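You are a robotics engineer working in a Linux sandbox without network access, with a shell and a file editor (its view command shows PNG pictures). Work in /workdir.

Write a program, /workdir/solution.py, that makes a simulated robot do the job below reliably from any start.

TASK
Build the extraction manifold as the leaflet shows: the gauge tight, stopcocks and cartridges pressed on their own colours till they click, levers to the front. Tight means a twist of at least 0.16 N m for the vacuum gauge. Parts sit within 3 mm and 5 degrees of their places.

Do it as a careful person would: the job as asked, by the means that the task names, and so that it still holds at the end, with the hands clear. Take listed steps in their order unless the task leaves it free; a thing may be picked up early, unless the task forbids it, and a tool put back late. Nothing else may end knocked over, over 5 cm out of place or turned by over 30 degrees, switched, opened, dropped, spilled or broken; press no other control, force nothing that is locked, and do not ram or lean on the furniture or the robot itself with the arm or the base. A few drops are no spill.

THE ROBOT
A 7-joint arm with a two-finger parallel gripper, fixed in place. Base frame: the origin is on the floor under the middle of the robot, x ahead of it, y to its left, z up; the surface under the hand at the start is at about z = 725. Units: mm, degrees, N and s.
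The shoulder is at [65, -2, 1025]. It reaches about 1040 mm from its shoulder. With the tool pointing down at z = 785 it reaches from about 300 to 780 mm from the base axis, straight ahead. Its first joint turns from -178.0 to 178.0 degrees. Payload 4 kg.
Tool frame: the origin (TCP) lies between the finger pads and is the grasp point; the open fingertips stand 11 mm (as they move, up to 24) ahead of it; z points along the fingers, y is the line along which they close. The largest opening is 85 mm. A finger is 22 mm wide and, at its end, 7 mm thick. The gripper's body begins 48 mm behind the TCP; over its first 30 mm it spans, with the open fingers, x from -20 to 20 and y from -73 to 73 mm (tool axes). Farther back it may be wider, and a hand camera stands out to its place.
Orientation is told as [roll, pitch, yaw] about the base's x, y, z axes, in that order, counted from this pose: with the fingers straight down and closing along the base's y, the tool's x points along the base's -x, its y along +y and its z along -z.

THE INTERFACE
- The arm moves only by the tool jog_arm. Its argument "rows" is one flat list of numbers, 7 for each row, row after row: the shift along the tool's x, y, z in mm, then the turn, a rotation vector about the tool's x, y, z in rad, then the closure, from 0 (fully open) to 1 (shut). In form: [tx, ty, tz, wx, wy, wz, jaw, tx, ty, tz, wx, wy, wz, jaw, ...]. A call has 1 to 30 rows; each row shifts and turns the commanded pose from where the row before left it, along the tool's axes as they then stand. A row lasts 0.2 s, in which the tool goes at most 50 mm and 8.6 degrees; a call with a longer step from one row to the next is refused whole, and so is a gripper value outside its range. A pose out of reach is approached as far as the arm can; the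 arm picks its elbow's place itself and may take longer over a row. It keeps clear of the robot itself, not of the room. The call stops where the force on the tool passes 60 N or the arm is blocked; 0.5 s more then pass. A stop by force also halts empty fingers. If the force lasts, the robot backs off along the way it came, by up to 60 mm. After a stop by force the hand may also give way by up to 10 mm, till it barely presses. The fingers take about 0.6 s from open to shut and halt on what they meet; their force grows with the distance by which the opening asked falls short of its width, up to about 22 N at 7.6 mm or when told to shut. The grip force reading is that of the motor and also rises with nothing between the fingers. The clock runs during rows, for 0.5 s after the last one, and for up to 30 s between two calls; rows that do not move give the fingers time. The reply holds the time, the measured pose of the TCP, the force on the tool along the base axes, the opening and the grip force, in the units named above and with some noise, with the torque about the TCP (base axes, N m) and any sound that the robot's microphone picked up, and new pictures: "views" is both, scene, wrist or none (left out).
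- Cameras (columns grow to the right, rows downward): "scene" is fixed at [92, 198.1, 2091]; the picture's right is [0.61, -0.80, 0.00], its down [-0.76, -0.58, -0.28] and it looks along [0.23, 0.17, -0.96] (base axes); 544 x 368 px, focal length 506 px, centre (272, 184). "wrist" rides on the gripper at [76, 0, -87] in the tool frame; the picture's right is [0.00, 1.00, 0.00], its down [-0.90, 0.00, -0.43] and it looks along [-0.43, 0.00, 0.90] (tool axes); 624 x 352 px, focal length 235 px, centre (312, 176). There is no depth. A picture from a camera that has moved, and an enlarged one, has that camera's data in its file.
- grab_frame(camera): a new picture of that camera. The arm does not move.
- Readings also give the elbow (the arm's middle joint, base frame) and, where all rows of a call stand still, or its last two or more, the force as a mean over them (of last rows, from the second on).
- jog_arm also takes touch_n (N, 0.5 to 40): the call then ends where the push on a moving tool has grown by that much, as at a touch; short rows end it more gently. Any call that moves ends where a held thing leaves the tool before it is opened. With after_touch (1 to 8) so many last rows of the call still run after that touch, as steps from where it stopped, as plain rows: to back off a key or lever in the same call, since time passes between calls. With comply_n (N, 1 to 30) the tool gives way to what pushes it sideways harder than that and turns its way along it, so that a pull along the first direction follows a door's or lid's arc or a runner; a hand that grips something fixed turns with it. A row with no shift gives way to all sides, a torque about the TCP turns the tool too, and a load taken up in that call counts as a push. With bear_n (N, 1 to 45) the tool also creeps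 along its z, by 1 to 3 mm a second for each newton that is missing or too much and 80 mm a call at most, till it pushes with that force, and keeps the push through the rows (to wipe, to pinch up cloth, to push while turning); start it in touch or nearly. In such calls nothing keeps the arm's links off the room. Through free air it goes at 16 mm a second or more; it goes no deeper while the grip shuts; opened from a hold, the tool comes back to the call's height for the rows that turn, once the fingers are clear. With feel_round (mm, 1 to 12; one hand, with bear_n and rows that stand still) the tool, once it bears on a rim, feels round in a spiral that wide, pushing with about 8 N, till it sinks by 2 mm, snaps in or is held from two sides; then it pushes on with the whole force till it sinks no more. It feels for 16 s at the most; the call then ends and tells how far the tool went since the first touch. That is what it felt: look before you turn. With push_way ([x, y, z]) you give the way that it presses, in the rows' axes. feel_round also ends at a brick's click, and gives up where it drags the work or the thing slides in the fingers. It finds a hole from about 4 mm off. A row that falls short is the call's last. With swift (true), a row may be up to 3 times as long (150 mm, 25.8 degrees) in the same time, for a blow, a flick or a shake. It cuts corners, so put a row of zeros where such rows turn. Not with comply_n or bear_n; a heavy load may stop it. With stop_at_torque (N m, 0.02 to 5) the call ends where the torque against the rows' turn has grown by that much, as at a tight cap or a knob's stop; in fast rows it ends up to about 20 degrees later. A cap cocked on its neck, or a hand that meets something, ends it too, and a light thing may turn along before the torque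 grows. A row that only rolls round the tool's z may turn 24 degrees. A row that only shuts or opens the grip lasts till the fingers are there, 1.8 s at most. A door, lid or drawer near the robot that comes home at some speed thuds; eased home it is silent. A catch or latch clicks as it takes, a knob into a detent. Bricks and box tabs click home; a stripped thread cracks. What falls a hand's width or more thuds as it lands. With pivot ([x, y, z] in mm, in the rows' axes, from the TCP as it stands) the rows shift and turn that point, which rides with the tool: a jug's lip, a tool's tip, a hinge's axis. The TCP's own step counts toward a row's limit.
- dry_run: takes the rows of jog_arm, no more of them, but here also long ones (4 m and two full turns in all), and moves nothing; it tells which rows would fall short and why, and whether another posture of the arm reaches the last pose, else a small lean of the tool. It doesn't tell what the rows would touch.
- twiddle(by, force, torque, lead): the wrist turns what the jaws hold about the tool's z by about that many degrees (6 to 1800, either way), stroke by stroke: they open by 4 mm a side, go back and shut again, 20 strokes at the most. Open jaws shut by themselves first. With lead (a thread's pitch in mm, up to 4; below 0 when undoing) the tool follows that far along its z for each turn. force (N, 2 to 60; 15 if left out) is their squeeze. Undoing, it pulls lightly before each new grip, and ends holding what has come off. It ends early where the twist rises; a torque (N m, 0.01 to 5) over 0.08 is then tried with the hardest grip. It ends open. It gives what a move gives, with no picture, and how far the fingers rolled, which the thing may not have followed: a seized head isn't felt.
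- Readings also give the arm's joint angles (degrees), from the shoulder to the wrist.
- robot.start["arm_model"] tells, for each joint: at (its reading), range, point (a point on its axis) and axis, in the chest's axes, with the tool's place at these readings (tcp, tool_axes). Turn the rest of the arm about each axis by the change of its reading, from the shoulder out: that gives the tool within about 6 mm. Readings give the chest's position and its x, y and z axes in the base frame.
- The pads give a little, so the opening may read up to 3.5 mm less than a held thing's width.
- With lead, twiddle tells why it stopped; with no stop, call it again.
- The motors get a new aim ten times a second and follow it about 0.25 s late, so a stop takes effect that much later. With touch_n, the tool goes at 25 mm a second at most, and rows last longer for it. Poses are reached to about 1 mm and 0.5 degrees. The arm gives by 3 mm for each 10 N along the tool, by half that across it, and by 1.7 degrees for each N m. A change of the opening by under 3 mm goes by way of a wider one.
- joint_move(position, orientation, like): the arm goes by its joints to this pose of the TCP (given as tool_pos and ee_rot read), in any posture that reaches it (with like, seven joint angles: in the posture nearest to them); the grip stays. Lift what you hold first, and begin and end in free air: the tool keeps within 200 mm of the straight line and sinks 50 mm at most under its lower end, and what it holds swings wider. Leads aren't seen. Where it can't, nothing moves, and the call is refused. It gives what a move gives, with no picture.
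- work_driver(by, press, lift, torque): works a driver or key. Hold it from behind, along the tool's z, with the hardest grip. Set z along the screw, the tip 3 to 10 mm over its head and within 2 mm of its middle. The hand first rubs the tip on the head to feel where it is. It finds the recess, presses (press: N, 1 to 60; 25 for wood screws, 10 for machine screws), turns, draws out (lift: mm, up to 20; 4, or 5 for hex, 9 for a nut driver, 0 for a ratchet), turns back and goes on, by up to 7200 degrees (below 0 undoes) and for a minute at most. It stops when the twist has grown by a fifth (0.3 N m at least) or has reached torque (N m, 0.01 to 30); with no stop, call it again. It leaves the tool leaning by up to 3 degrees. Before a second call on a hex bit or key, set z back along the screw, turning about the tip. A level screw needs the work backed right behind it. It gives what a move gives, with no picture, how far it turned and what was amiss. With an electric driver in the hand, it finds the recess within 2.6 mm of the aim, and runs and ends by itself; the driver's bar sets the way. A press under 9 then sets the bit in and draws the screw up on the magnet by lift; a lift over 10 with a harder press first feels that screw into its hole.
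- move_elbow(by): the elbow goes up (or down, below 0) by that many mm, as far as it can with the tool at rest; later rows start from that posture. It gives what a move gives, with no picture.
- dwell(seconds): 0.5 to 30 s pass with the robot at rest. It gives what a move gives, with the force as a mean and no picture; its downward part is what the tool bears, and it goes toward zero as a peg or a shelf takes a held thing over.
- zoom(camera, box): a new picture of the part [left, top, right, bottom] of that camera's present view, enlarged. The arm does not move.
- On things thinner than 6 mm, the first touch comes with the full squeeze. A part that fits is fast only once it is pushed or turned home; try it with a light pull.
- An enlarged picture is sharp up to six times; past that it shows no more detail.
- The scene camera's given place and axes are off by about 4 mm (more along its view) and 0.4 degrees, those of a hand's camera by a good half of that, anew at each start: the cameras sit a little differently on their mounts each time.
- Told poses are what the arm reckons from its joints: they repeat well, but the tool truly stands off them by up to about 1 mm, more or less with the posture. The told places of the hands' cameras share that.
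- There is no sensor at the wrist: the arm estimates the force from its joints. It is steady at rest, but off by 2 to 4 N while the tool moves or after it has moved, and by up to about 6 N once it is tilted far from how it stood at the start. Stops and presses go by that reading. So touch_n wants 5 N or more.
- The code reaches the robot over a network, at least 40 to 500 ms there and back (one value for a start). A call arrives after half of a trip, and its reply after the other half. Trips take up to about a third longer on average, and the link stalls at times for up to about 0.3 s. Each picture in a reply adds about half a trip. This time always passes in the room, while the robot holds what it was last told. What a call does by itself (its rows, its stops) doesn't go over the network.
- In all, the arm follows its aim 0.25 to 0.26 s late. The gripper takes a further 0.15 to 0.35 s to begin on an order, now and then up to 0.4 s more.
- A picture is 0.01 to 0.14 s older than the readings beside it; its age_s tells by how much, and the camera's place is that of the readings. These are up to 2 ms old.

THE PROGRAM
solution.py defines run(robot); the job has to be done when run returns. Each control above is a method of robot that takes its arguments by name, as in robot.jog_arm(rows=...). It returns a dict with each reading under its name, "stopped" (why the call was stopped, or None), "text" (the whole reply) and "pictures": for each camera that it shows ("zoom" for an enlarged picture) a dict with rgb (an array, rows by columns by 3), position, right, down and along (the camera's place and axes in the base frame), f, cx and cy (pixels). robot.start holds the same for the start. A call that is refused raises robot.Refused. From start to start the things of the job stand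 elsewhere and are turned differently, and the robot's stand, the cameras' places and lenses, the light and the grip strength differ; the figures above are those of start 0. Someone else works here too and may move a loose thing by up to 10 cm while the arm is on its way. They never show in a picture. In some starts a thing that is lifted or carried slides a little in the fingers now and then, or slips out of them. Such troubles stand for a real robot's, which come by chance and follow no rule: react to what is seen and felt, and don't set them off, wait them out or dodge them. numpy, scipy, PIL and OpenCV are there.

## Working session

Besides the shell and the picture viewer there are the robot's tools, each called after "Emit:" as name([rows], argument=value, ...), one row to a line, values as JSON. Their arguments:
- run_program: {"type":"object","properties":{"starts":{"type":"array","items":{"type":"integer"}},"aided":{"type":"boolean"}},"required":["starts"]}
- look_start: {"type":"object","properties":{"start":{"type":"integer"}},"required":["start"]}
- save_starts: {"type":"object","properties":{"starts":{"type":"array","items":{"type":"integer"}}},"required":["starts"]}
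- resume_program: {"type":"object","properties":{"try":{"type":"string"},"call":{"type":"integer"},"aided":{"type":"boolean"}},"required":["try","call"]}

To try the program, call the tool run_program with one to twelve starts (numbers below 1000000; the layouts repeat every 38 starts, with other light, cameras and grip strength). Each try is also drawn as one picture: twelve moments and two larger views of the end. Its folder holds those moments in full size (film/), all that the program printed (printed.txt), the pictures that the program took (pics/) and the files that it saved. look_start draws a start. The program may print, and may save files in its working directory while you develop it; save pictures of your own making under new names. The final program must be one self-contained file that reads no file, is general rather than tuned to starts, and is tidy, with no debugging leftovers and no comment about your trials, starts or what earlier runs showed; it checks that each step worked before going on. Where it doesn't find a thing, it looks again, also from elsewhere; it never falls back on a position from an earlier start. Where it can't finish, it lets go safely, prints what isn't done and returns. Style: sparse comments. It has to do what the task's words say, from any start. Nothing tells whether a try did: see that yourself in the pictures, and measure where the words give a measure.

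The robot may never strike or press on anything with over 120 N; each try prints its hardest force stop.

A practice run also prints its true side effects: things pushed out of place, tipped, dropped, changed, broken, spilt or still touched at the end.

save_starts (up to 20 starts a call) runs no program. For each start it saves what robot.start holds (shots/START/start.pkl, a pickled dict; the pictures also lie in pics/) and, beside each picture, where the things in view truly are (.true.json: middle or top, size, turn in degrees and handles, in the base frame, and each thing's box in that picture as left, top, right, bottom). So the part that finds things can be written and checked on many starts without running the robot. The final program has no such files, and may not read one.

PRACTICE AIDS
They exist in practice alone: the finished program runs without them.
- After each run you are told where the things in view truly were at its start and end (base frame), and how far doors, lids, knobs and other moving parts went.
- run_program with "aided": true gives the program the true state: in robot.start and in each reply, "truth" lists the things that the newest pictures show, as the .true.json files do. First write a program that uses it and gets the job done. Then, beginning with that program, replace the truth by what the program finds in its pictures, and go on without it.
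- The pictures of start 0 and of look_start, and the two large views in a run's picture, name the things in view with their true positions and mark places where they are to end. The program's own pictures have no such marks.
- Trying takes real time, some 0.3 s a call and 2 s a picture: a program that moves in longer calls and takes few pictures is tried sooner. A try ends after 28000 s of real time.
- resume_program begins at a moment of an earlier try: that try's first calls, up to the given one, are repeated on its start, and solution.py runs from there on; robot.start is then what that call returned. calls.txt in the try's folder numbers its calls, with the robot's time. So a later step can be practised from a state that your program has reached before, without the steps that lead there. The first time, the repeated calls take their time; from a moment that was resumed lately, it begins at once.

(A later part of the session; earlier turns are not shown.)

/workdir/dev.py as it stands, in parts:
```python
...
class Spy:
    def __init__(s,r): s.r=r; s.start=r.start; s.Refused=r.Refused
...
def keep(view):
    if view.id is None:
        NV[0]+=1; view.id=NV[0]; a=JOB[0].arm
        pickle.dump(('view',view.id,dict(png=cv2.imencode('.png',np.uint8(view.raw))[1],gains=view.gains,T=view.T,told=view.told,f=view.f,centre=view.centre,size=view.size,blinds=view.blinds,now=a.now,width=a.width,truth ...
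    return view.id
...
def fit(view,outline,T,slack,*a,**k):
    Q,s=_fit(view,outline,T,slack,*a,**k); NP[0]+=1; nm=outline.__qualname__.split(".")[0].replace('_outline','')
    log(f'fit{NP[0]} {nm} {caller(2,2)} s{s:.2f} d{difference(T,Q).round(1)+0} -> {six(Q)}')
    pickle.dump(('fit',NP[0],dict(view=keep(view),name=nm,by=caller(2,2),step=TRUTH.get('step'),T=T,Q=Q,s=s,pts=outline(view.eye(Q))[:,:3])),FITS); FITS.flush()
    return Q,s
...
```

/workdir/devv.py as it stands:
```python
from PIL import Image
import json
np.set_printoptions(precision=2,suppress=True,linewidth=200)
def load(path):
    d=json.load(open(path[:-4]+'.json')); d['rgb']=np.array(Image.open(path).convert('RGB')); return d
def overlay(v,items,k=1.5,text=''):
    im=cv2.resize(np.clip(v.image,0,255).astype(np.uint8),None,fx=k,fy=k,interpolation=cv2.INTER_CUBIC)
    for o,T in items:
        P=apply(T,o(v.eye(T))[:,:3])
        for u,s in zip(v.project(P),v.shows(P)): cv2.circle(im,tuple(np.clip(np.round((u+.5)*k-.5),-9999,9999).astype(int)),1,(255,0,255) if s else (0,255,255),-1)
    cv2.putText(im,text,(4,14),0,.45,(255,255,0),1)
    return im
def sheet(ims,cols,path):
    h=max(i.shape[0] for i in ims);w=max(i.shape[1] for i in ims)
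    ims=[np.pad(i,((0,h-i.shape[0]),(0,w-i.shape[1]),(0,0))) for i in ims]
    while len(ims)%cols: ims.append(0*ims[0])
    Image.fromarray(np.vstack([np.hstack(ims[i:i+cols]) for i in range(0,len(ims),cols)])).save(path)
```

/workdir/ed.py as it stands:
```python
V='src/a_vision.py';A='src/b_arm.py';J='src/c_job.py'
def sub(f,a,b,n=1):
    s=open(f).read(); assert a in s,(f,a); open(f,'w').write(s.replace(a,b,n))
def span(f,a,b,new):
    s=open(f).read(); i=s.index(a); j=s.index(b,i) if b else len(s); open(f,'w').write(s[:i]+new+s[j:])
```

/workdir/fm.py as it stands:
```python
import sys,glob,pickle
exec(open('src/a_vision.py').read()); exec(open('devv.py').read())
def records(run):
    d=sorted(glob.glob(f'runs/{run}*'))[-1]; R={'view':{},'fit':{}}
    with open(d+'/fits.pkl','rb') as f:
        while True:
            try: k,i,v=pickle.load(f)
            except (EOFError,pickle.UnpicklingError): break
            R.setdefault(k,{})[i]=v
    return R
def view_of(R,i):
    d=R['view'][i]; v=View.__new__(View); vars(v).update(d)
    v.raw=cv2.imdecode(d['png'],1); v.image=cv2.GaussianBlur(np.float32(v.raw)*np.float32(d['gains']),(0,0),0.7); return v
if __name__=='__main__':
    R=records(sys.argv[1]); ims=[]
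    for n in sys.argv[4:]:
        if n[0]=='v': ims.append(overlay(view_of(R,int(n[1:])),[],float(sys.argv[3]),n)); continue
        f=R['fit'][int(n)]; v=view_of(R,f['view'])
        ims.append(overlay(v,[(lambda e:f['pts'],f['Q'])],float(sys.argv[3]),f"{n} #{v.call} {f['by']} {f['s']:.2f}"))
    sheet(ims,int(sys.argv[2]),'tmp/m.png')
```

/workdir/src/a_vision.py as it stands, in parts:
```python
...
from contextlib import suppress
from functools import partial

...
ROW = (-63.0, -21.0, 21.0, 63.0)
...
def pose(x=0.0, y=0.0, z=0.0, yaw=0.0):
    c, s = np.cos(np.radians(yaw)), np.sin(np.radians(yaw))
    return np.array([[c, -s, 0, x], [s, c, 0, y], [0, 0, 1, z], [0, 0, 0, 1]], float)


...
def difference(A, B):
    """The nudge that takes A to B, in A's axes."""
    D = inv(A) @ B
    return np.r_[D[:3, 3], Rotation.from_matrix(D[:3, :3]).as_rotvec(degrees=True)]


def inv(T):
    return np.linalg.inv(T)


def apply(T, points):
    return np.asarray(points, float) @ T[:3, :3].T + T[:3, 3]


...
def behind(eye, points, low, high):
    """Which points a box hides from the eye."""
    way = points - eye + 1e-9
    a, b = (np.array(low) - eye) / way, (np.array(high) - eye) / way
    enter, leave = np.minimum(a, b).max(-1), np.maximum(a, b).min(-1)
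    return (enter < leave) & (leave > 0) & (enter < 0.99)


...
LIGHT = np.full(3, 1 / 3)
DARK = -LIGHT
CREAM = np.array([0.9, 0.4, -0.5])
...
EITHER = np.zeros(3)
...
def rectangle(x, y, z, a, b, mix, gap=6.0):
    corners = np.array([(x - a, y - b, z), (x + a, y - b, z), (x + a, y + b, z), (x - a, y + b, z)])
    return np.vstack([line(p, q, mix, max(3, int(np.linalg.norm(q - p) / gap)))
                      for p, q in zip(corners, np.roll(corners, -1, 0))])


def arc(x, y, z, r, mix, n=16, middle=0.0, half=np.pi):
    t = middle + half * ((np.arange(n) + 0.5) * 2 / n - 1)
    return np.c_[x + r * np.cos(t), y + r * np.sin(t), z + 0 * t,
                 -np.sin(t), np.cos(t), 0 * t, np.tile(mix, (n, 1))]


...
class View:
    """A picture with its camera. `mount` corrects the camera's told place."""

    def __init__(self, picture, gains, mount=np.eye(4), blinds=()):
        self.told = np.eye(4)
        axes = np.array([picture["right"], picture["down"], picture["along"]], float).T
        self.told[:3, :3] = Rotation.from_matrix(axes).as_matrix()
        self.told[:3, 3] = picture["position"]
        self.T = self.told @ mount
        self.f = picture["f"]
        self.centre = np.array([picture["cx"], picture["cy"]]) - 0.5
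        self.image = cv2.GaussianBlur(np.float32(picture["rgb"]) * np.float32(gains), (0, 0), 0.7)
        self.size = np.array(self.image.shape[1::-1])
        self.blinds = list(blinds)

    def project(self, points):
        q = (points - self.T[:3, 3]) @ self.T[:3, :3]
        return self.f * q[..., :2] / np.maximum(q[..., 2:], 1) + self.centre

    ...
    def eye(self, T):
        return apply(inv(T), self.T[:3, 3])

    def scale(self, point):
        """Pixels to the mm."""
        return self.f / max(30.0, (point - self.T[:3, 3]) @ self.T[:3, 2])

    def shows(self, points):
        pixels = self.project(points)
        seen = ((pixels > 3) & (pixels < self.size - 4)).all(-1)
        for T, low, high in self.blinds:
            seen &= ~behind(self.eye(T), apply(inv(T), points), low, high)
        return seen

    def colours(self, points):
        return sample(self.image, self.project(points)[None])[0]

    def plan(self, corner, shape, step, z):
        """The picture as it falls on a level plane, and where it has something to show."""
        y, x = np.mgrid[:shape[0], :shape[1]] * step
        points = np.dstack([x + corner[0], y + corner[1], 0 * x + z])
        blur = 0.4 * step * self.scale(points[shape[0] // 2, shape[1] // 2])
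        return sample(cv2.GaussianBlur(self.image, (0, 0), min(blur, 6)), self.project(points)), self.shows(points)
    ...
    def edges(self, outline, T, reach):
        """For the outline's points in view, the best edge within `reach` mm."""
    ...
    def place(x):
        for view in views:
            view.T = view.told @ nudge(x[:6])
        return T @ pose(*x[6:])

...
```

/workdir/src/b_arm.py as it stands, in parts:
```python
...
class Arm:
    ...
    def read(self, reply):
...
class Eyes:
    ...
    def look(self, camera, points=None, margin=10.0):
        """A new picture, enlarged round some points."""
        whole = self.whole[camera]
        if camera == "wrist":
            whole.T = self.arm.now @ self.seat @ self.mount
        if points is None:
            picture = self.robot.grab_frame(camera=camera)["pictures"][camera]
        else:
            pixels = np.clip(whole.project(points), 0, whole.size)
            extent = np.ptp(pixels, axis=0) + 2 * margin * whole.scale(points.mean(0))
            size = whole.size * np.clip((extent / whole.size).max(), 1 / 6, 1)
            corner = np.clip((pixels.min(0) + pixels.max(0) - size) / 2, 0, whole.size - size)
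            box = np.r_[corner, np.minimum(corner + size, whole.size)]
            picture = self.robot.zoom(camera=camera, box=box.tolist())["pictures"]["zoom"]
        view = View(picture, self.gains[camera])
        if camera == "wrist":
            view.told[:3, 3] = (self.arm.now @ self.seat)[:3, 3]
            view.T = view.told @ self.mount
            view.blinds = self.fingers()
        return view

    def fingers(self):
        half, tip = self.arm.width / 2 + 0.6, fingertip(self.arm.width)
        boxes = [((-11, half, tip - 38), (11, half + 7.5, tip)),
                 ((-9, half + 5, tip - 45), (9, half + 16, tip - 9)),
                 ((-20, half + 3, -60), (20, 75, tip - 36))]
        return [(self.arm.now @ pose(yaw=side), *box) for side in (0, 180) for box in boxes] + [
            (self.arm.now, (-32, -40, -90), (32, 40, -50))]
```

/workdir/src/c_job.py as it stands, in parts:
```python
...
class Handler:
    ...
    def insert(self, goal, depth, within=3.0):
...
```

```bash
cd /workdir && python3 fm.py 015_start0 2 1.3 83 84 85 88 && cp tmp/m.png tmp/m1.png; grep -E "fit|===|TRUTH" runs/015_start5/log.txt | cut -c1-160 | head -30
```

```text
=== finding the things at call 0 real 0
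fit1 tank recognise<survey s0.99 d[-2.4 -1.2 6.6 0. 0. -0.6] -> [341.4 458.2 731.6 -20.6 0. ]
fit2 tray recognise<survey s0.64 d[-3.3 -3. 8.4 0. 0. 0.2] -> [666.8 301.1 733.4 -23.8 0. ]
fit3 gauge recognise<survey s1.00 d[0. 1.6 0. 0. 0. 0. ] -> [689.3 352. 752.4 -23.8 0. ]
fit4 gauge recognise<survey s0.18 d[-1.2 2.7 0. 0. 0. 0. ] -> [648.2 256.1 752.4 156.2 0. ]
fit5 rack recognise<survey s0.97 d[0.5 0.5 3.4 0. 0. -1.3] -> [20.8 647.3 728.4 -65.3 0. ]
fit6 stand recognise<survey s0.60 d[-0.4 0.4 5.5 0. 0. 1.1] -> [152.1 659. 730.5 133.1 0. ]
fit7 lid recognise<survey s0.97 d[-0.7 -1.9 5.8 0. 0. 1.1] -> [261.5 703.2 730.8 -30.9 0. ]
fit8 tank sight<find_things s0.93 d[-2.4 -1.5 -2. 0. 0. -0.1] -> [338.6 457.6 723. -20.7 0. ]
fit9 tank sight<find_things s0.97 d[-1.8 -2.1 0.3 0. 0. -0.1] -> [336.2 456.3 723.2 -20.8 0. ]
fit10 tank sight<find_things s0.95 d[-1.6 3. 0.4 0. 0. 0. ] -> [335.8 459.6 723.7 -20.8 0. ]
fit11 tank calibrate<find_things s0.93 d[0.1 0. -0.2 0. 0. 0. ] -> [338.7 457.6 722.8 -20.8 0.1]
fit12 tank calibrate<find_things s0.99 d[0.1 -0.3 -0.1 -0.2 -0.2 0.1] -> [336.2 456. 723.2 -20.8 0.2]
fit13 tank calibrate<find_things s0.95 d[-0.1 -0.1 0. 0. 0.1 0. ] -> [335.6 459.6 723.6 -20.8 0.1]
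=== reading the colours at call 15 real 18
fit14 tray sight<read_tray s0.62 d[-4. -0.3 0. 0. 0. 0. ] -> [663.1 302.4 725. -23.8 0. ]
fit15 stopcock read_tray<attempt s0.89 d[0.1 0.2 0. 0. 0. 0. ] -> [586.1 283.8 745. -23.8 0. ]
fit16 stopcock read_tray<attempt s0.91 d[0.1 0.3 0. 0. 0. 0. ] -> [624.6 266.9 745. -23.8 0. ]
fit17 stopcock read_tray<attempt s0.93 d[0. 0.3 0. 0. 0. 0. ] -> [663. 250. 745. -23.8 0. ]
fit18 stopcock read_tray<attempt s0.93 d[-0.1 0.4 0. 0. 0. 0. ] -> [701.3 233.2 745. -23.8 0. ]
=== gauge at call 18 real 21
fit19 tray sight<pick s0.56 d[0. 0.2 0. 0. 0. 0. ] -> [663.2 302.6 725. -23.8 0. ]
fit20 tray recognise<sight s0.58 d[2. 2.4 0. 0. 0. 0.2] -> [665.9 308.7 725. -23.8 0. ]
fit21 tray recognise<sight s0.55 d[-2.8 -2.5 0. 0. 0. 0.2] -> [669.2 316. 725. 156.2 0. ]
fit22 above pick<set_gauge s0.15 d[-0.2 -1.2 0. 0. 0. 0. ] -> [687. 357.1 744. -23.8 0. ]
TRUTH [([686.0, 352.0, 760.0], -24.0, 0, [744.0, 776.0])]
=== gauge at call 22 real 25
fit23 tray sight<pick s0.61 d[0.3 0.8 0. 0. 0. 0. ] -> [666.5 309.4 725. -23.7 0. ]
fit24 above pick<set_gauge s0.11 d[-0.6 0.5 0. 0. 0. 0. ] -> [688. 359.5 744. -23.7 0. ]
TRUTH [([686.0, 352.0, 760.0], -24.0, 0, [744.0, 776.0])]
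```

View /workdir/tmp/m1.png

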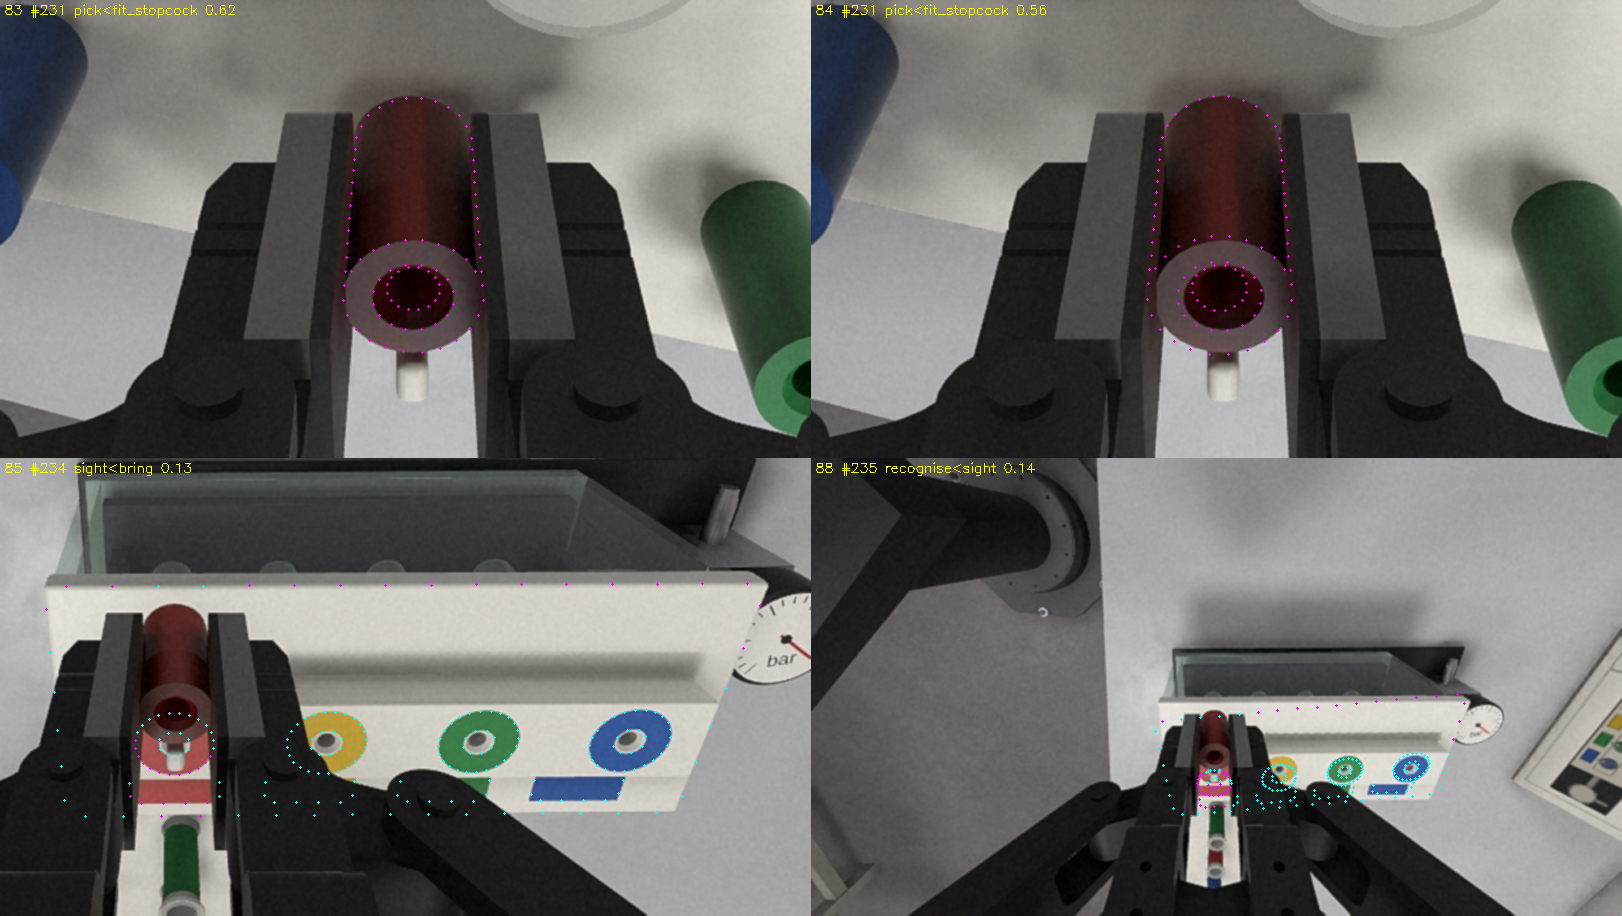

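```bash
cd /workdir && python3 fm.py 015_start5 2 1.3 14 19 20 6; cat devv.py
```

```text
from PIL import Image
import json
np.set_printoptions(precision=2,suppress=True,linewidth=200)
def load(path):
    d=json.load(open(path[:-4]+'.json')); d['rgb']=np.array(Image.open(path).convert('RGB')); return d
def overlay(v,items,k=1.5,text=''):
    im=cv2.resize(np.clip(v.image,0,255).astype(np.uint8),None,fx=k,fy=k,interpolation=cv2.INTER_CUBIC)
    for o,T in items:
        P=apply(T,o(v.eye(T))[:,:3])
        for u,s in zip(v.project(P),v.shows(P)): cv2.circle(im,tuple(np.clip(np.round((u+.5)*k-.5),-9999,9999).astype(int)),1,(255,0,255) if s else (0,255,255),-1)
    cv2.putText(im,text,(4,14),0,.45,(255,255,0),1)
    return im
def sheet(ims,cols,path):
    h=max(i.shape[0] for i in ims);w=max(i.shape[1] for i in ims)
    ims=[np.pad(i,((0,h-i.shape[0]),(0,w-i.shape[1]),(0,0))) for i in ims]
    while len(ims)%cols: ims.append(0*ims[0])
    Image.fromarray(np.vstack([np.hstack(ims[i:i+cols]) for i in range(0,len(ims),cols)])).save(path)
```

View /workdir/tmp/m.png

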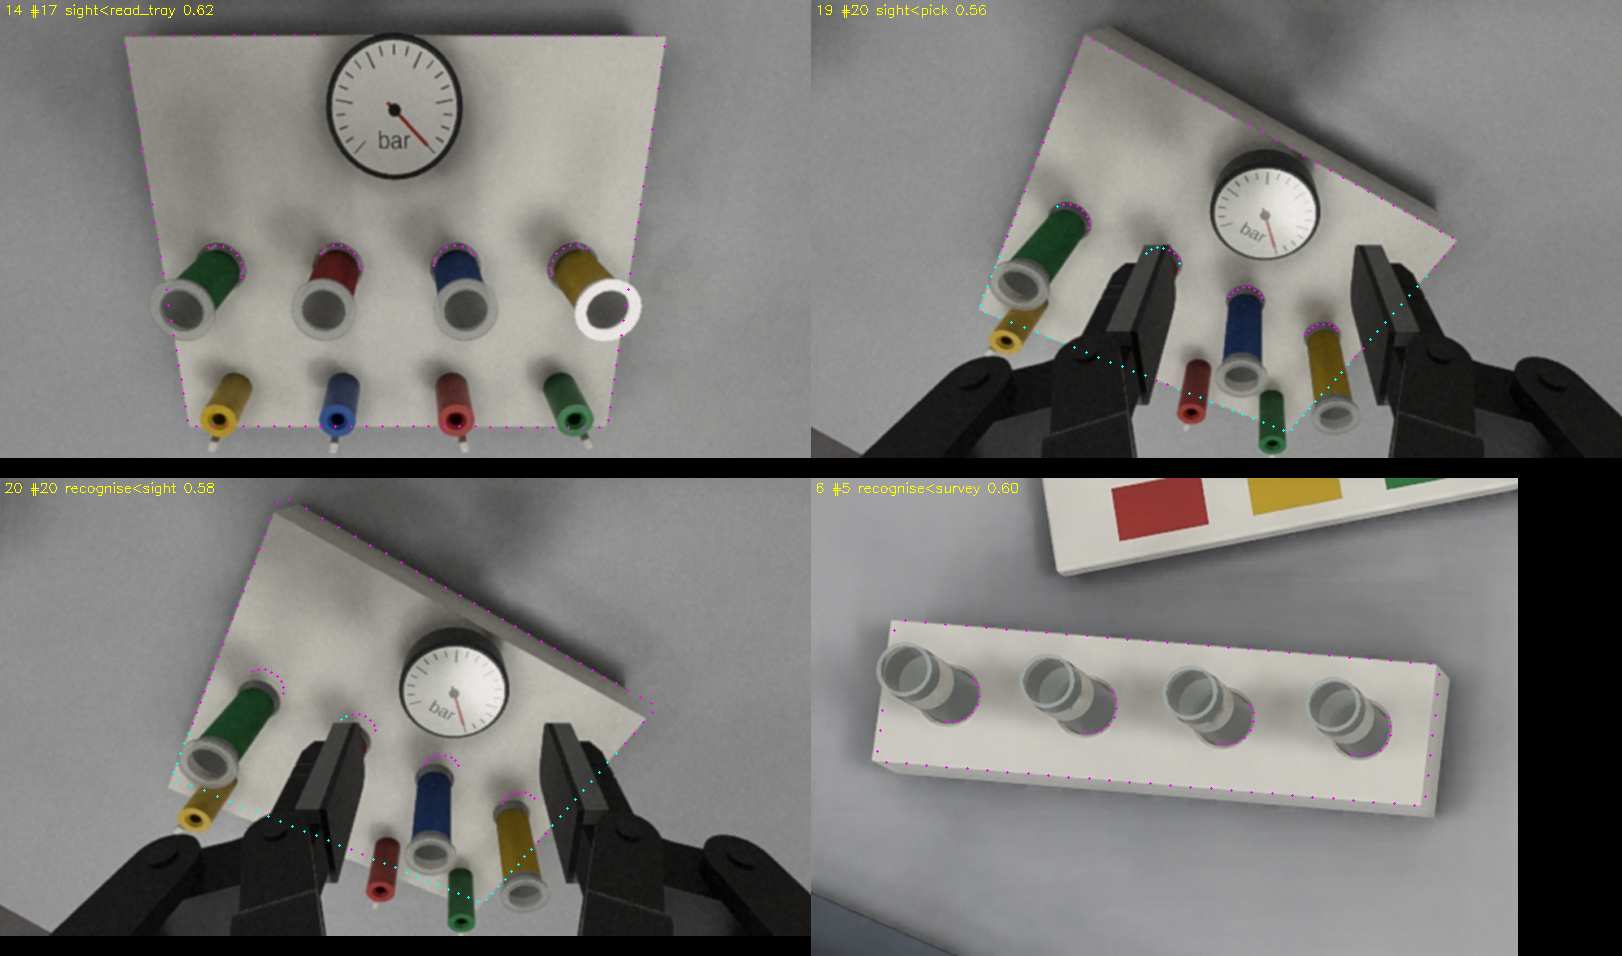

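```bash
cd /workdir && cat > tmp/e1.py <<'E'
from ed import *
# finger linkage hides only where the picture is dark
sub(V,'''        self.blinds = list(blinds)
''','''        self.blinds, self.linkage = [], []
''')
sub(V,"def __init__(self, picture, gains, mount=np.eye(4), blinds=()):","def __init__(self, picture, gains):")
sub(V,'''"""A picture with its camera. `mount` corrects the camera's told place."""''','''"""A picture with its camera. Boxes in `blinds` hide what is behind them, those in `linkage` only where it is black."""''')
sub(V,"self.T = self.told @ mount","self.T = self.told")
sub(V,'''        for T, low, high in self.blinds:
            seen &= ~behind(self.eye(T), apply(inv(T), points), low, high)
        return seen
''','''        for T, low, high in self.blinds:
            seen &= ~behind(self.eye(T), apply(inv(T), points), low, high)
        for T, low, high in self.linkage:
            x, y = np.moveaxis(np.clip(pixels, 0, self.size - 1).astype(int), -1, 0)
            seen &= ~(behind(self.eye(T), apply(inv(T), points), low, high) & self.black[y, x])
        return seen

    @cached_property
    def black(self):
        level = self.image.max(2)
        return cv2.erode(level, np.ones((9, 9))) < 0.3 * np.percentile(level, 85)
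''')
sub(V,"from functools import partial","from functools import cached_property, partial")
sub(A,"view.blinds = self.fingers()","view.blinds, view.linkage = self.fingers()")
span(A,"        boxes = [((-11, half, tip - 38)",None,'''        sides = [self.arm.now @ pose(yaw=side) for side in (0, 180)]
        pad = (-11, half, tip - 38), (11, half + 7.5, tip)
        back = (-9, half + 5, tip - 45), (9, half + 16, tip - 9)
        return ([(T, *box) for T in sides for box in (pad, back)] + [(self.arm.now, (-32, -40, -90), (32, 40, -50))],
                [(T, (-20, half + 3, -60), (20, 75, tip - 36)) for T in sides])
''')
E
python3 -c "import sys; sys.path.insert(0,'.'); exec(open('tmp/e1.py').read())"
sed -i "s/blinds=view.blinds,/blinds=view.blinds,linkage=view.linkage,/" dev.py
python3 - <<'E'
from ed import *
sub('fm.py',"    v.raw=cv2","""    if 'linkage' not in d:
        v.linkage=[b for b in v.blinds if b[2][1]==75]; v.blinds=[b for b in v.blinds if b[2][1]!=75]
    v.raw=cv2""")
E
cat > tmp/t1.py <<'E'
import sys; sys.path.insert(0,'.')
from fm import *
WARM=np.array([1.3,0.7,-2.0])
def slab(eye,y,a,b,z,far,near,foot):
    top=rectangle(0,y,z,a,b,far)
    facing=((eye-top[:,:3])[:,:2]*np.c_[top[:,4],-top[:,3]]).sum(1)>0.04*(eye[2]-z)
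    top[facing,6:]=near
    bot=top[facing].copy(); bot[:,2]=0; bot[:,6:]=0
    return np.vstack([top,bot]) if foot else top
def mk(kind,far,near,hole,foot):
    def o(eye):
        y,a,b,z=(4,83.8,69.8,28) if kind=='tray' else (0,83.8,21.9,26)
        holes=[arc(x,0,z,8.3,hole,8,np.arctan2(eye[1],eye[0]-x),1.4) for x in ROW]
        return np.vstack([slab(eye,y,a,b,z,far,near,foot)]+holes)
    return o
var={'cream/dark':(CREAM,CREAM,DARK,0),'either/light':(EITHER,LIGHT,DARK,0),'warm/light':(WARM,LIGHT,DARK,0),'cream/either':(CREAM,EITHER,DARK,0),'either foot':(EITHER,LIGHT,DARK,1)}
res={}
for run in ('015_start0','015_start1','015_start11','015_start19','015_start2','015_start5','015_start8'):
    import os
    R={'view':{},'fit':{}}
    f=open('runs/'+run+'/fits.pkl','rb')
    while True:
        try: k,i,v=pickle.load(f); R[k][i]=v
        except EOFError: break
    for i,f in R['fit'].items():
        if f['by'].startswith('sight') and f['name'] in('tray','stand','lid','tank','rack'):
            v=view_of(R,f['view'])
            res.setdefault((f['name'],'logged'),[]).append(f['s'])
            res.setdefault((f['name'],'now'),[]).append(fit(v,globals()[f['name']+'_outline'],f['T'],(8,8,0,0,0,3))[1])
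            if f['name'] in('tray','stand'):
                for k,a in var.items(): res.setdefault((f['name'],k),[]).append(fit(v,mk(f['name'],*a),f['T'],(8,8,0,0,0,3))[1])
for k in sorted(res): print(k,len(res[k]),np.percentile(res[k],[0,10,50,90]))
E
python3 tmp/t1.py
```

```text
('lid', 'logged') 46 [0.01 0.02 0.27 1.  ]
('lid', 'now') 46 [0.02 0.03 0.91 1.  ]
('rack', 'logged') 8 [0.13 0.15 0.69 0.76]
('rack', 'now') 8 [0.13 0.15 0.69 0.76]
('stand', 'cream/dark') 24 [0.   0.22 0.66 0.82]
('stand', 'cream/either') 24 [0.   0.19 0.66 0.82]
('stand', 'either foot') 24 [0.05 0.17 0.64 0.78]
('stand', 'either/light') 24 [0.05 0.2  0.66 0.82]
('stand', 'logged') 24 [0.07 0.19 0.47 0.7 ]
('stand', 'now') 24 [0.07 0.2  0.48 0.7 ]
('stand', 'warm/light') 24 [0.05 0.19 0.61 0.78]
('tank', 'logged') 64 [0.04 0.7  0.97 1.  ]
('tank', 'now') 64 [0.04 0.53 0.94 1.  ]
('tray', 'cream/dark') 25 [0.04 0.1  0.62 0.77]
('tray', 'cream/either') 25 [0.04 0.11 0.62 0.77]
('tray', 'either foot') 25 [0.05 0.2  0.63 0.79]
('tray', 'either/light') 25 [0.05 0.2  0.63 0.75]
('tray', 'logged') 25 [0.02 0.13 0.61 0.65]
('tray', 'now') 25 [0.02 0.13 0.61 0.67]
('tray', 'warm/light') 25 [0.04 0.1  0.61 0.72]
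```

```bash
cd /workdir && sed -i "s|d=sorted(glob.glob(f'runs/{run}\*'))\[-1\]|d=(glob.glob(f'runs/{run}') or sorted(glob.glob(f'runs/{run}*')))[-1]|" fm.py && cat > tmp/t2.py <<'E'
import sys; sys.path.insert(0,'.')
from fm import *
ims=[]
for run in ('015_start0','015_start1','015_start11','015_start19','015_start2','015_start5','015_start8'):
    R=records(run)
    for i,f in R['fit'].items():
        if f['by'].startswith('sight<') and f['name'] in('tray','stand','lid','tank','rack') and not (f['name']=='lid' and 'stop' in f['step']):
            v=view_of(R,f['view']); o=globals()[f['name']+'_outline']
            Q,s=fit(v,o,f['T'],(8,8,1.5*(f['name'] in('tank','lid')),0,0,3))
            if s<0.5:
                n=R['fit'][i+1]
                print(run,i,f['name'],f['step'],f['by'],round(f['s'],2),round(s,2),'next',round(n['s'],2),difference(f['T'],n['Q']).round(1))
                ims.append(overlay(v,[(o,f['T'])],0.62,f"{run[9:]} {i} {s:.2f}"))
sheet(ims,4,'tmp/m.png')
E
python3 tmp/t2.py
```

```text
015_start0 51 stand tube 3 sight<pick 0.34 0.34 next 0.34 [  -0.3    0.3   -0.    -0.     0.  -180. ]
015_start0 63 stand tube 4 sight<pick 0.44 0.44 next 0.44 [   0.9   -0.2   -0.     0.     0.  -180. ]
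015_start1 10 tank finding the things sight<find_things 0.1 0.1 next 0.9 [-0.6 -5.1 -0.6 -0.   0.  -0. ]
015_start11 8 tank finding the things sight<find_things 0.04 0.04 next 0.92 [-3.8  7.4 -1.1 -0.   0.  -0.2]
015_start11 16 tray reading the colours sight<read_tray 0.08 0.08 next 0.64 [-8.5  0.6  0.  -0.   0.  -0.2]
015_start11 33 rack rack sight<pick 0.18 0.19 next 0.6 [  7.5   1.2   0.    0.    0.  179.5]
015_start11 47 stand tube 1 sight<pick 0.08 0.08 next 0.33 [-11.   -0.8  -0.    0.   -0.   -0.3]
015_start11 59 stand tube 2 sight<pick 0.49 0.49 next 0.51 [  0.6  -0.1  -0.    0.   -0.  179.9]
015_start11 69 stand tube 3 sight<pick 0.4 0.4 next 0.4 [ 0.1  0.1 -0.   0.  -0.  -0. ]
015_start11 81 stand tube 4 sight<pick 0.46 0.46 next 0.46 [   0.9    0.    -0.     0.     0.  -180. ]
015_start11 92 lid lid sight<pull 0.02 0.05 next 0.81 [  3.8 -31.6  -0.3  -0.    0.   17.3]
015_start11 96 lid lid sight<pull 0.02 0.02 next 0.23 [  1.7 -25.3  -0.8  -0.    0.   11.4]
015_start11 102 lid lid sight<pick 0.04 0.04 next 0.25 [  0.6 -12.7  -0.8  -0.    0.    0.6]
015_start19 16 tray reading the colours sight<read_tray 0.2 0.2 next 0.61 [-4.7  2.2 -0.   0.  -0.   0. ]
015_start19 31 rack rack sight<pick 0.15 0.15 next 0.43 [   6.2   -2.7    0.     0.     0.  -179.1]
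015_start19 42 stand tube 1 sight<pick 0.13 0.14 next 0.51 [-7.6  0.8 -0.   0.  -0.  -0.1]
015_start19 60 stand tube 3 sight<pick 0.45 0.45 next 0.45 [ 0.5  0.5 -0.   0.   0.  -0. ]
015_start19 72 stand tube 4 sight<pick 0.52 0.49 next 0.52 [ 1.  -0.2 -0.   0.  -0.   0. ]
015_start19 83 lid lid sight<pull 0.04 0.04 next 0.21 [12.8 17.8 -0.1 -0.   0.  62.3]
015_start19 89 lid lid sight<pull 0.03 0.03 next 0.24 [  1.  -21.3  -0.8  -0.    0.    7.7]
015_start19 95 lid lid sight<pick 0.06 0.06 next 0.98 [  4.1 -31.5   0.3  -0.    0.   17.4]
015_start2 8 tank finding the things sight<find_things 0.05 0.05 next 0.99 [-0.8 11.9  1.   0.   0.  -0.3]
015_start2 12 tank finding the things sight<find_things 0.09 0.09 next 0.88 [-0.4 -5.2 -0.6 -0.  -0.  -0. ]
015_start2 18 tray reading the colours sight<read_tray 0.02 0.02 next 0.61 [-6.7 -8.8 -0.  -0.  -0.  -0.5]
015_start2 33 tray gauge sight<pick 0.06 0.09 next 0.59 [ -7.9 -10.7  -0.    0.   -0.   -0.5]
015_start2 41 rack rack sight<pick 0.13 0.13 next 0.66 [ -6.   -9.4   0.   -0.    0.  179.5]
015_start2 49 stand tube 1 sight<pick 0.07 0.07 next 0.76 [  7.8   9.2   0.   -0.   -0.  179.5]
015_start2 77 stand tube 4 sight<pick 0.46 0.46 next 0.46 [ -0.   -0.2  -0.    0.    0.  180. ]
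015_start2 87 lid lid sight<pick 0.02 0.02 next 1.0 [ 7.5 -7.   0.1 -0.  -0.  -0.6]
015_start8 31 stand tube 1 sight<pick 0.45 0.45 next 0.5 [-2.8  2.1 -0.   0.  -0.  -0.1]
015_start8 49 stand tube 3 sight<pick 0.47 0.47 next 0.47 [   0.4   -0.1   -0.    -0.    -0.  -179.8]
015_start8 59 stand tube 4 sight<pick 0.47 0.47 next 0.49 [ 0.7 -0.  -0.  -0.   0.   0. ]
015_start8 70 lid lid sight<pull 0.01 0.04 next 0.22 [ 4.7 21.5  0.1 -0.  -0.  70.3]
015_start8 76 lid lid sight<pull 0.02 0.02 next 0.24 [  0.6 -15.   -0.4  -0.   -0.    2.2]
015_start8 82 lid lid sight<pick 0.03 0.03 next 0.2 [  0.6 -22.6  -1.   -0.   -0.  -27.6]
```

View /workdir/tmp/m.png

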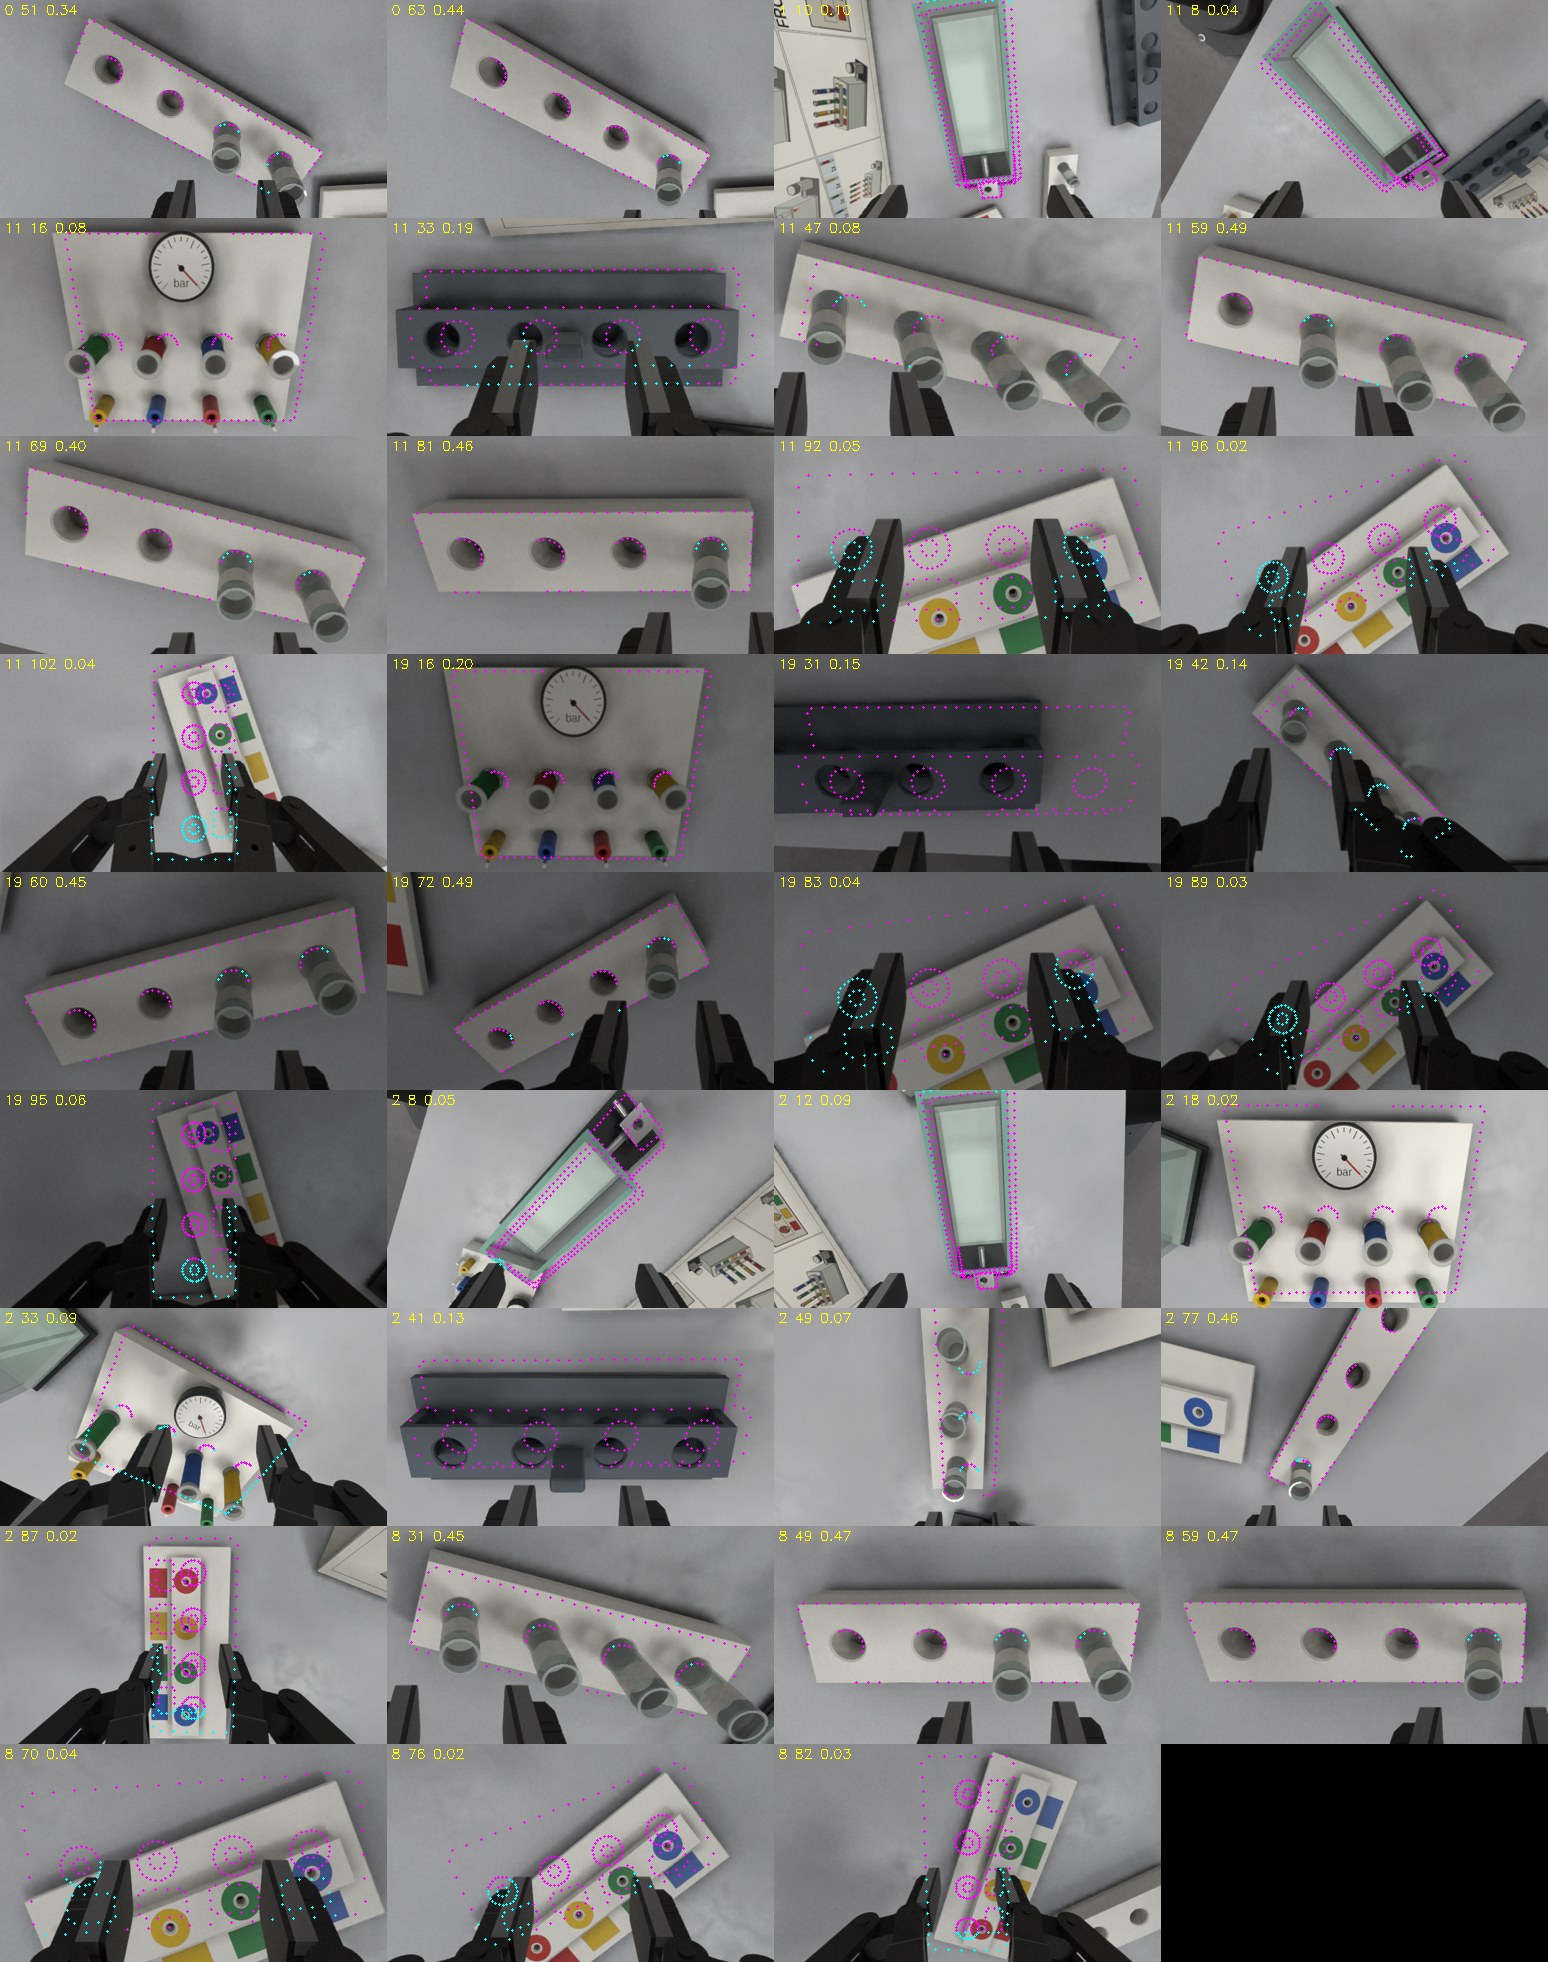

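```bash
cd /workdir && cat > tmp/t3.py <<'E'
import sys; sys.path.insert(0,'.')
from fm import *
D={'tray':[],'stand':[]}
for run in ('015_start0','015_start1','015_start11','015_start19','015_start2','015_start8'):
    R=records(run)
    for i,f in R['fit'].items():
        if f['by'].startswith('sight<') and f['name'] in D and f['s']>0.3: D[f['name']].append((view_of(R,f['view']),f['Q']))
for k in D:
    y,a,b,z=(4,83.8,69.8,28) if k=='tray' else (0,83.8,21.9,26)
    for r in (8,8.2,8.4,8.6,8.8,9,9.2,9.4,9.6,10):
        out=[]
        for mix in (CREAM,EITHER):
            o=lambda eye:np.vstack([rectangle(0,y,z,a,b,mix)]+[arc(x,0,z,r,DARK,8,np.arctan2(eye[1],eye[0]-x),1.4) for x in ROW])
            out.append(np.percentile([fit(v,o,T,(8,8,0,0,0,3))[1] for v,T in D[k]],[0,20,50,90]))
        print(k,r,*out)
    # residuals per side
    for side in range(4):
        res=[]
        for v,T in D[k]:
            rows=rectangle(0,y,z,a,b,CREAM); way=[(1,0),(0,1),(-1,0),(0,-1)][side]; rows=rows[(np.abs(rows[:,3:5]-way)<.01).all(1)]
            p,px,left,shown,span=v.edges(lambda e:rows,T,1.2)
            if len(p)>4: res.append((np.median(((v.project(apply(T,p))-px)*left).sum(1))/v.scale(apply(T,p.mean(0))),len(p)/len(shown)))
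        print(k,side,np.round(np.array(res).T,1))
E
python3 tmp/t3.py
```

```text
tray 8 [0.6  0.61 0.63 0.66] [0.6  0.64 0.66 0.69]
tray 8.2 [0.6  0.62 0.63 0.74] [0.6  0.62 0.66 0.76]
tray 8.4 [0.62 0.63 0.65 0.88] [0.62 0.63 0.67 0.89]
tray 8.6 [0.71 0.73 0.76 0.92] [0.73 0.75 0.76 0.99]
tray 8.8 [0.84 0.89 0.92 0.95] [0.87 0.9  0.96 1.  ]
tray 9 [0.84 0.89 0.94 0.98] [0.87 0.97 0.98 1.  ]
tray 9.2 [0.81 0.87 0.93 0.97] [0.84 0.95 0.96 0.98]
tray 9.4 [0.73 0.8  0.9  0.93] [0.76 0.86 0.91 0.95]
tray 9.6 [0.58 0.64 0.71 0.81] [0.64 0.71 0.76 0.83]
tray 10 [0.54 0.54 0.55 0.63] [0.54 0.54 0.64 0.68]
tray 0 [[-0.  -0.1  0.  -0.2 -0.  -0.  -0.   0.  -0.3 -0.  -0.2  0.1 -0.   0. ]
 [ 0.7  0.9  0.7  1.   1.   1.   1.   1.   1.   1.   1.   0.9  0.7  1. ]]
tray 1 [[-0.1 -0.  -0.  -0.1 -0.1 -0.   0.  -0.1  0.1 -0.   0. ]
 [ 0.9  1.   0.9  1.   1.   1.   1.   1.   1.   0.9  1. ]]
tray 2 [[-0.  -0.  -0.   0.  -0.  -0.  -0.  -0.   0.1  0.  -0. ]
 [ 0.9  0.9  1.   0.9  0.9  0.9  0.9  0.9  1.   0.9  0.8]]
tray 3 [[-0.1 -0.  -0.1 -0.  -0.  -0.1 -0.1 -0.1 -0.  -0.  -0.  -0.1 -0.   0.1 -0.   0.   0. ]
 [ 0.9  1.   1.   0.9  1.   1.   1.   1.   1.   1.   1.   1.   1.   1.   0.9  1.   1. ]]
stand 8 [0.4  0.47 0.52 0.71] [0.4  0.47 0.53 0.72]
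stand 8.2 [0.44 0.54 0.59 0.84] [0.44 0.54 0.6  0.84]
stand 8.4 [0.54 0.65 0.71 0.82] [0.54 0.65 0.71 0.88]
stand 8.6 [0.59 0.72 0.84 0.96] [0.59 0.73 0.84 0.96]
stand 8.8 [0.53 0.79 0.88 0.99] [0.52 0.79 0.88 0.98]
stand 9 [0.38 0.74 0.86 0.96] [0.38 0.74 0.84 0.93]
stand 9.2 [0.37 0.64 0.76 0.96] [0.36 0.64 0.76 0.96]
stand 9.4 [0.46 0.54 0.67 0.88] [0.38 0.54 0.67 0.88]
stand 9.6 [0.35 0.5  0.63 0.84] [0.35 0.53 0.66 0.82]
stand 10 [0.31 0.4  0.47 0.55] [0.31 0.41 0.47 0.55]
stand 0 [[-0.3 -0.2 -0.2 -0.1 -0.  -0.1 -0.1 -0.  -0.2 -0.2 -0.2  0.  -0.1 -0.2  0.  -0.  -0.1 -0.2 -0.1 -0.1 -0. ]
 [ 0.9  1.   1.   1.   1.   1.   1.   1.   1.   1.   1.   1.   1.   1.   1.   1.   1.   1.   1.   1.   1. ]]
stand 1 [[-0.7 -0.  -0.8  0.   1.1 -0.  -0.4]
 [ 0.9  1.   1.   1.   1.   1.   1. ]]
stand 2 [[-0.  -0.  -0.  -0.  -0.2 -0.1 -0.1 -0.1 -0.  -0.  -0.   0.  -0.  -0.   0.  -0.  -0.  -0.  -0.  -0.  -0. ]
 [ 1.   1.   1.   1.   1.   0.9  1.   1.   1.   1.   1.   1.   1.   1.   1.   1.   1.   1.   1.   1.   1. ]]
stand 3 [[-0.1 -0.  -0.   1.1  0.  -0.  -0.  -0.  -0.1  0.8 -0.   0.   0.7  0.  -1.2  0.   0.3  1.1]
 [ 1.   1.   1.   1.   1.   1.   1.   1.   1.   1.   1.   1.   1.   1.   1.   1.   1.   0.9]]
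```

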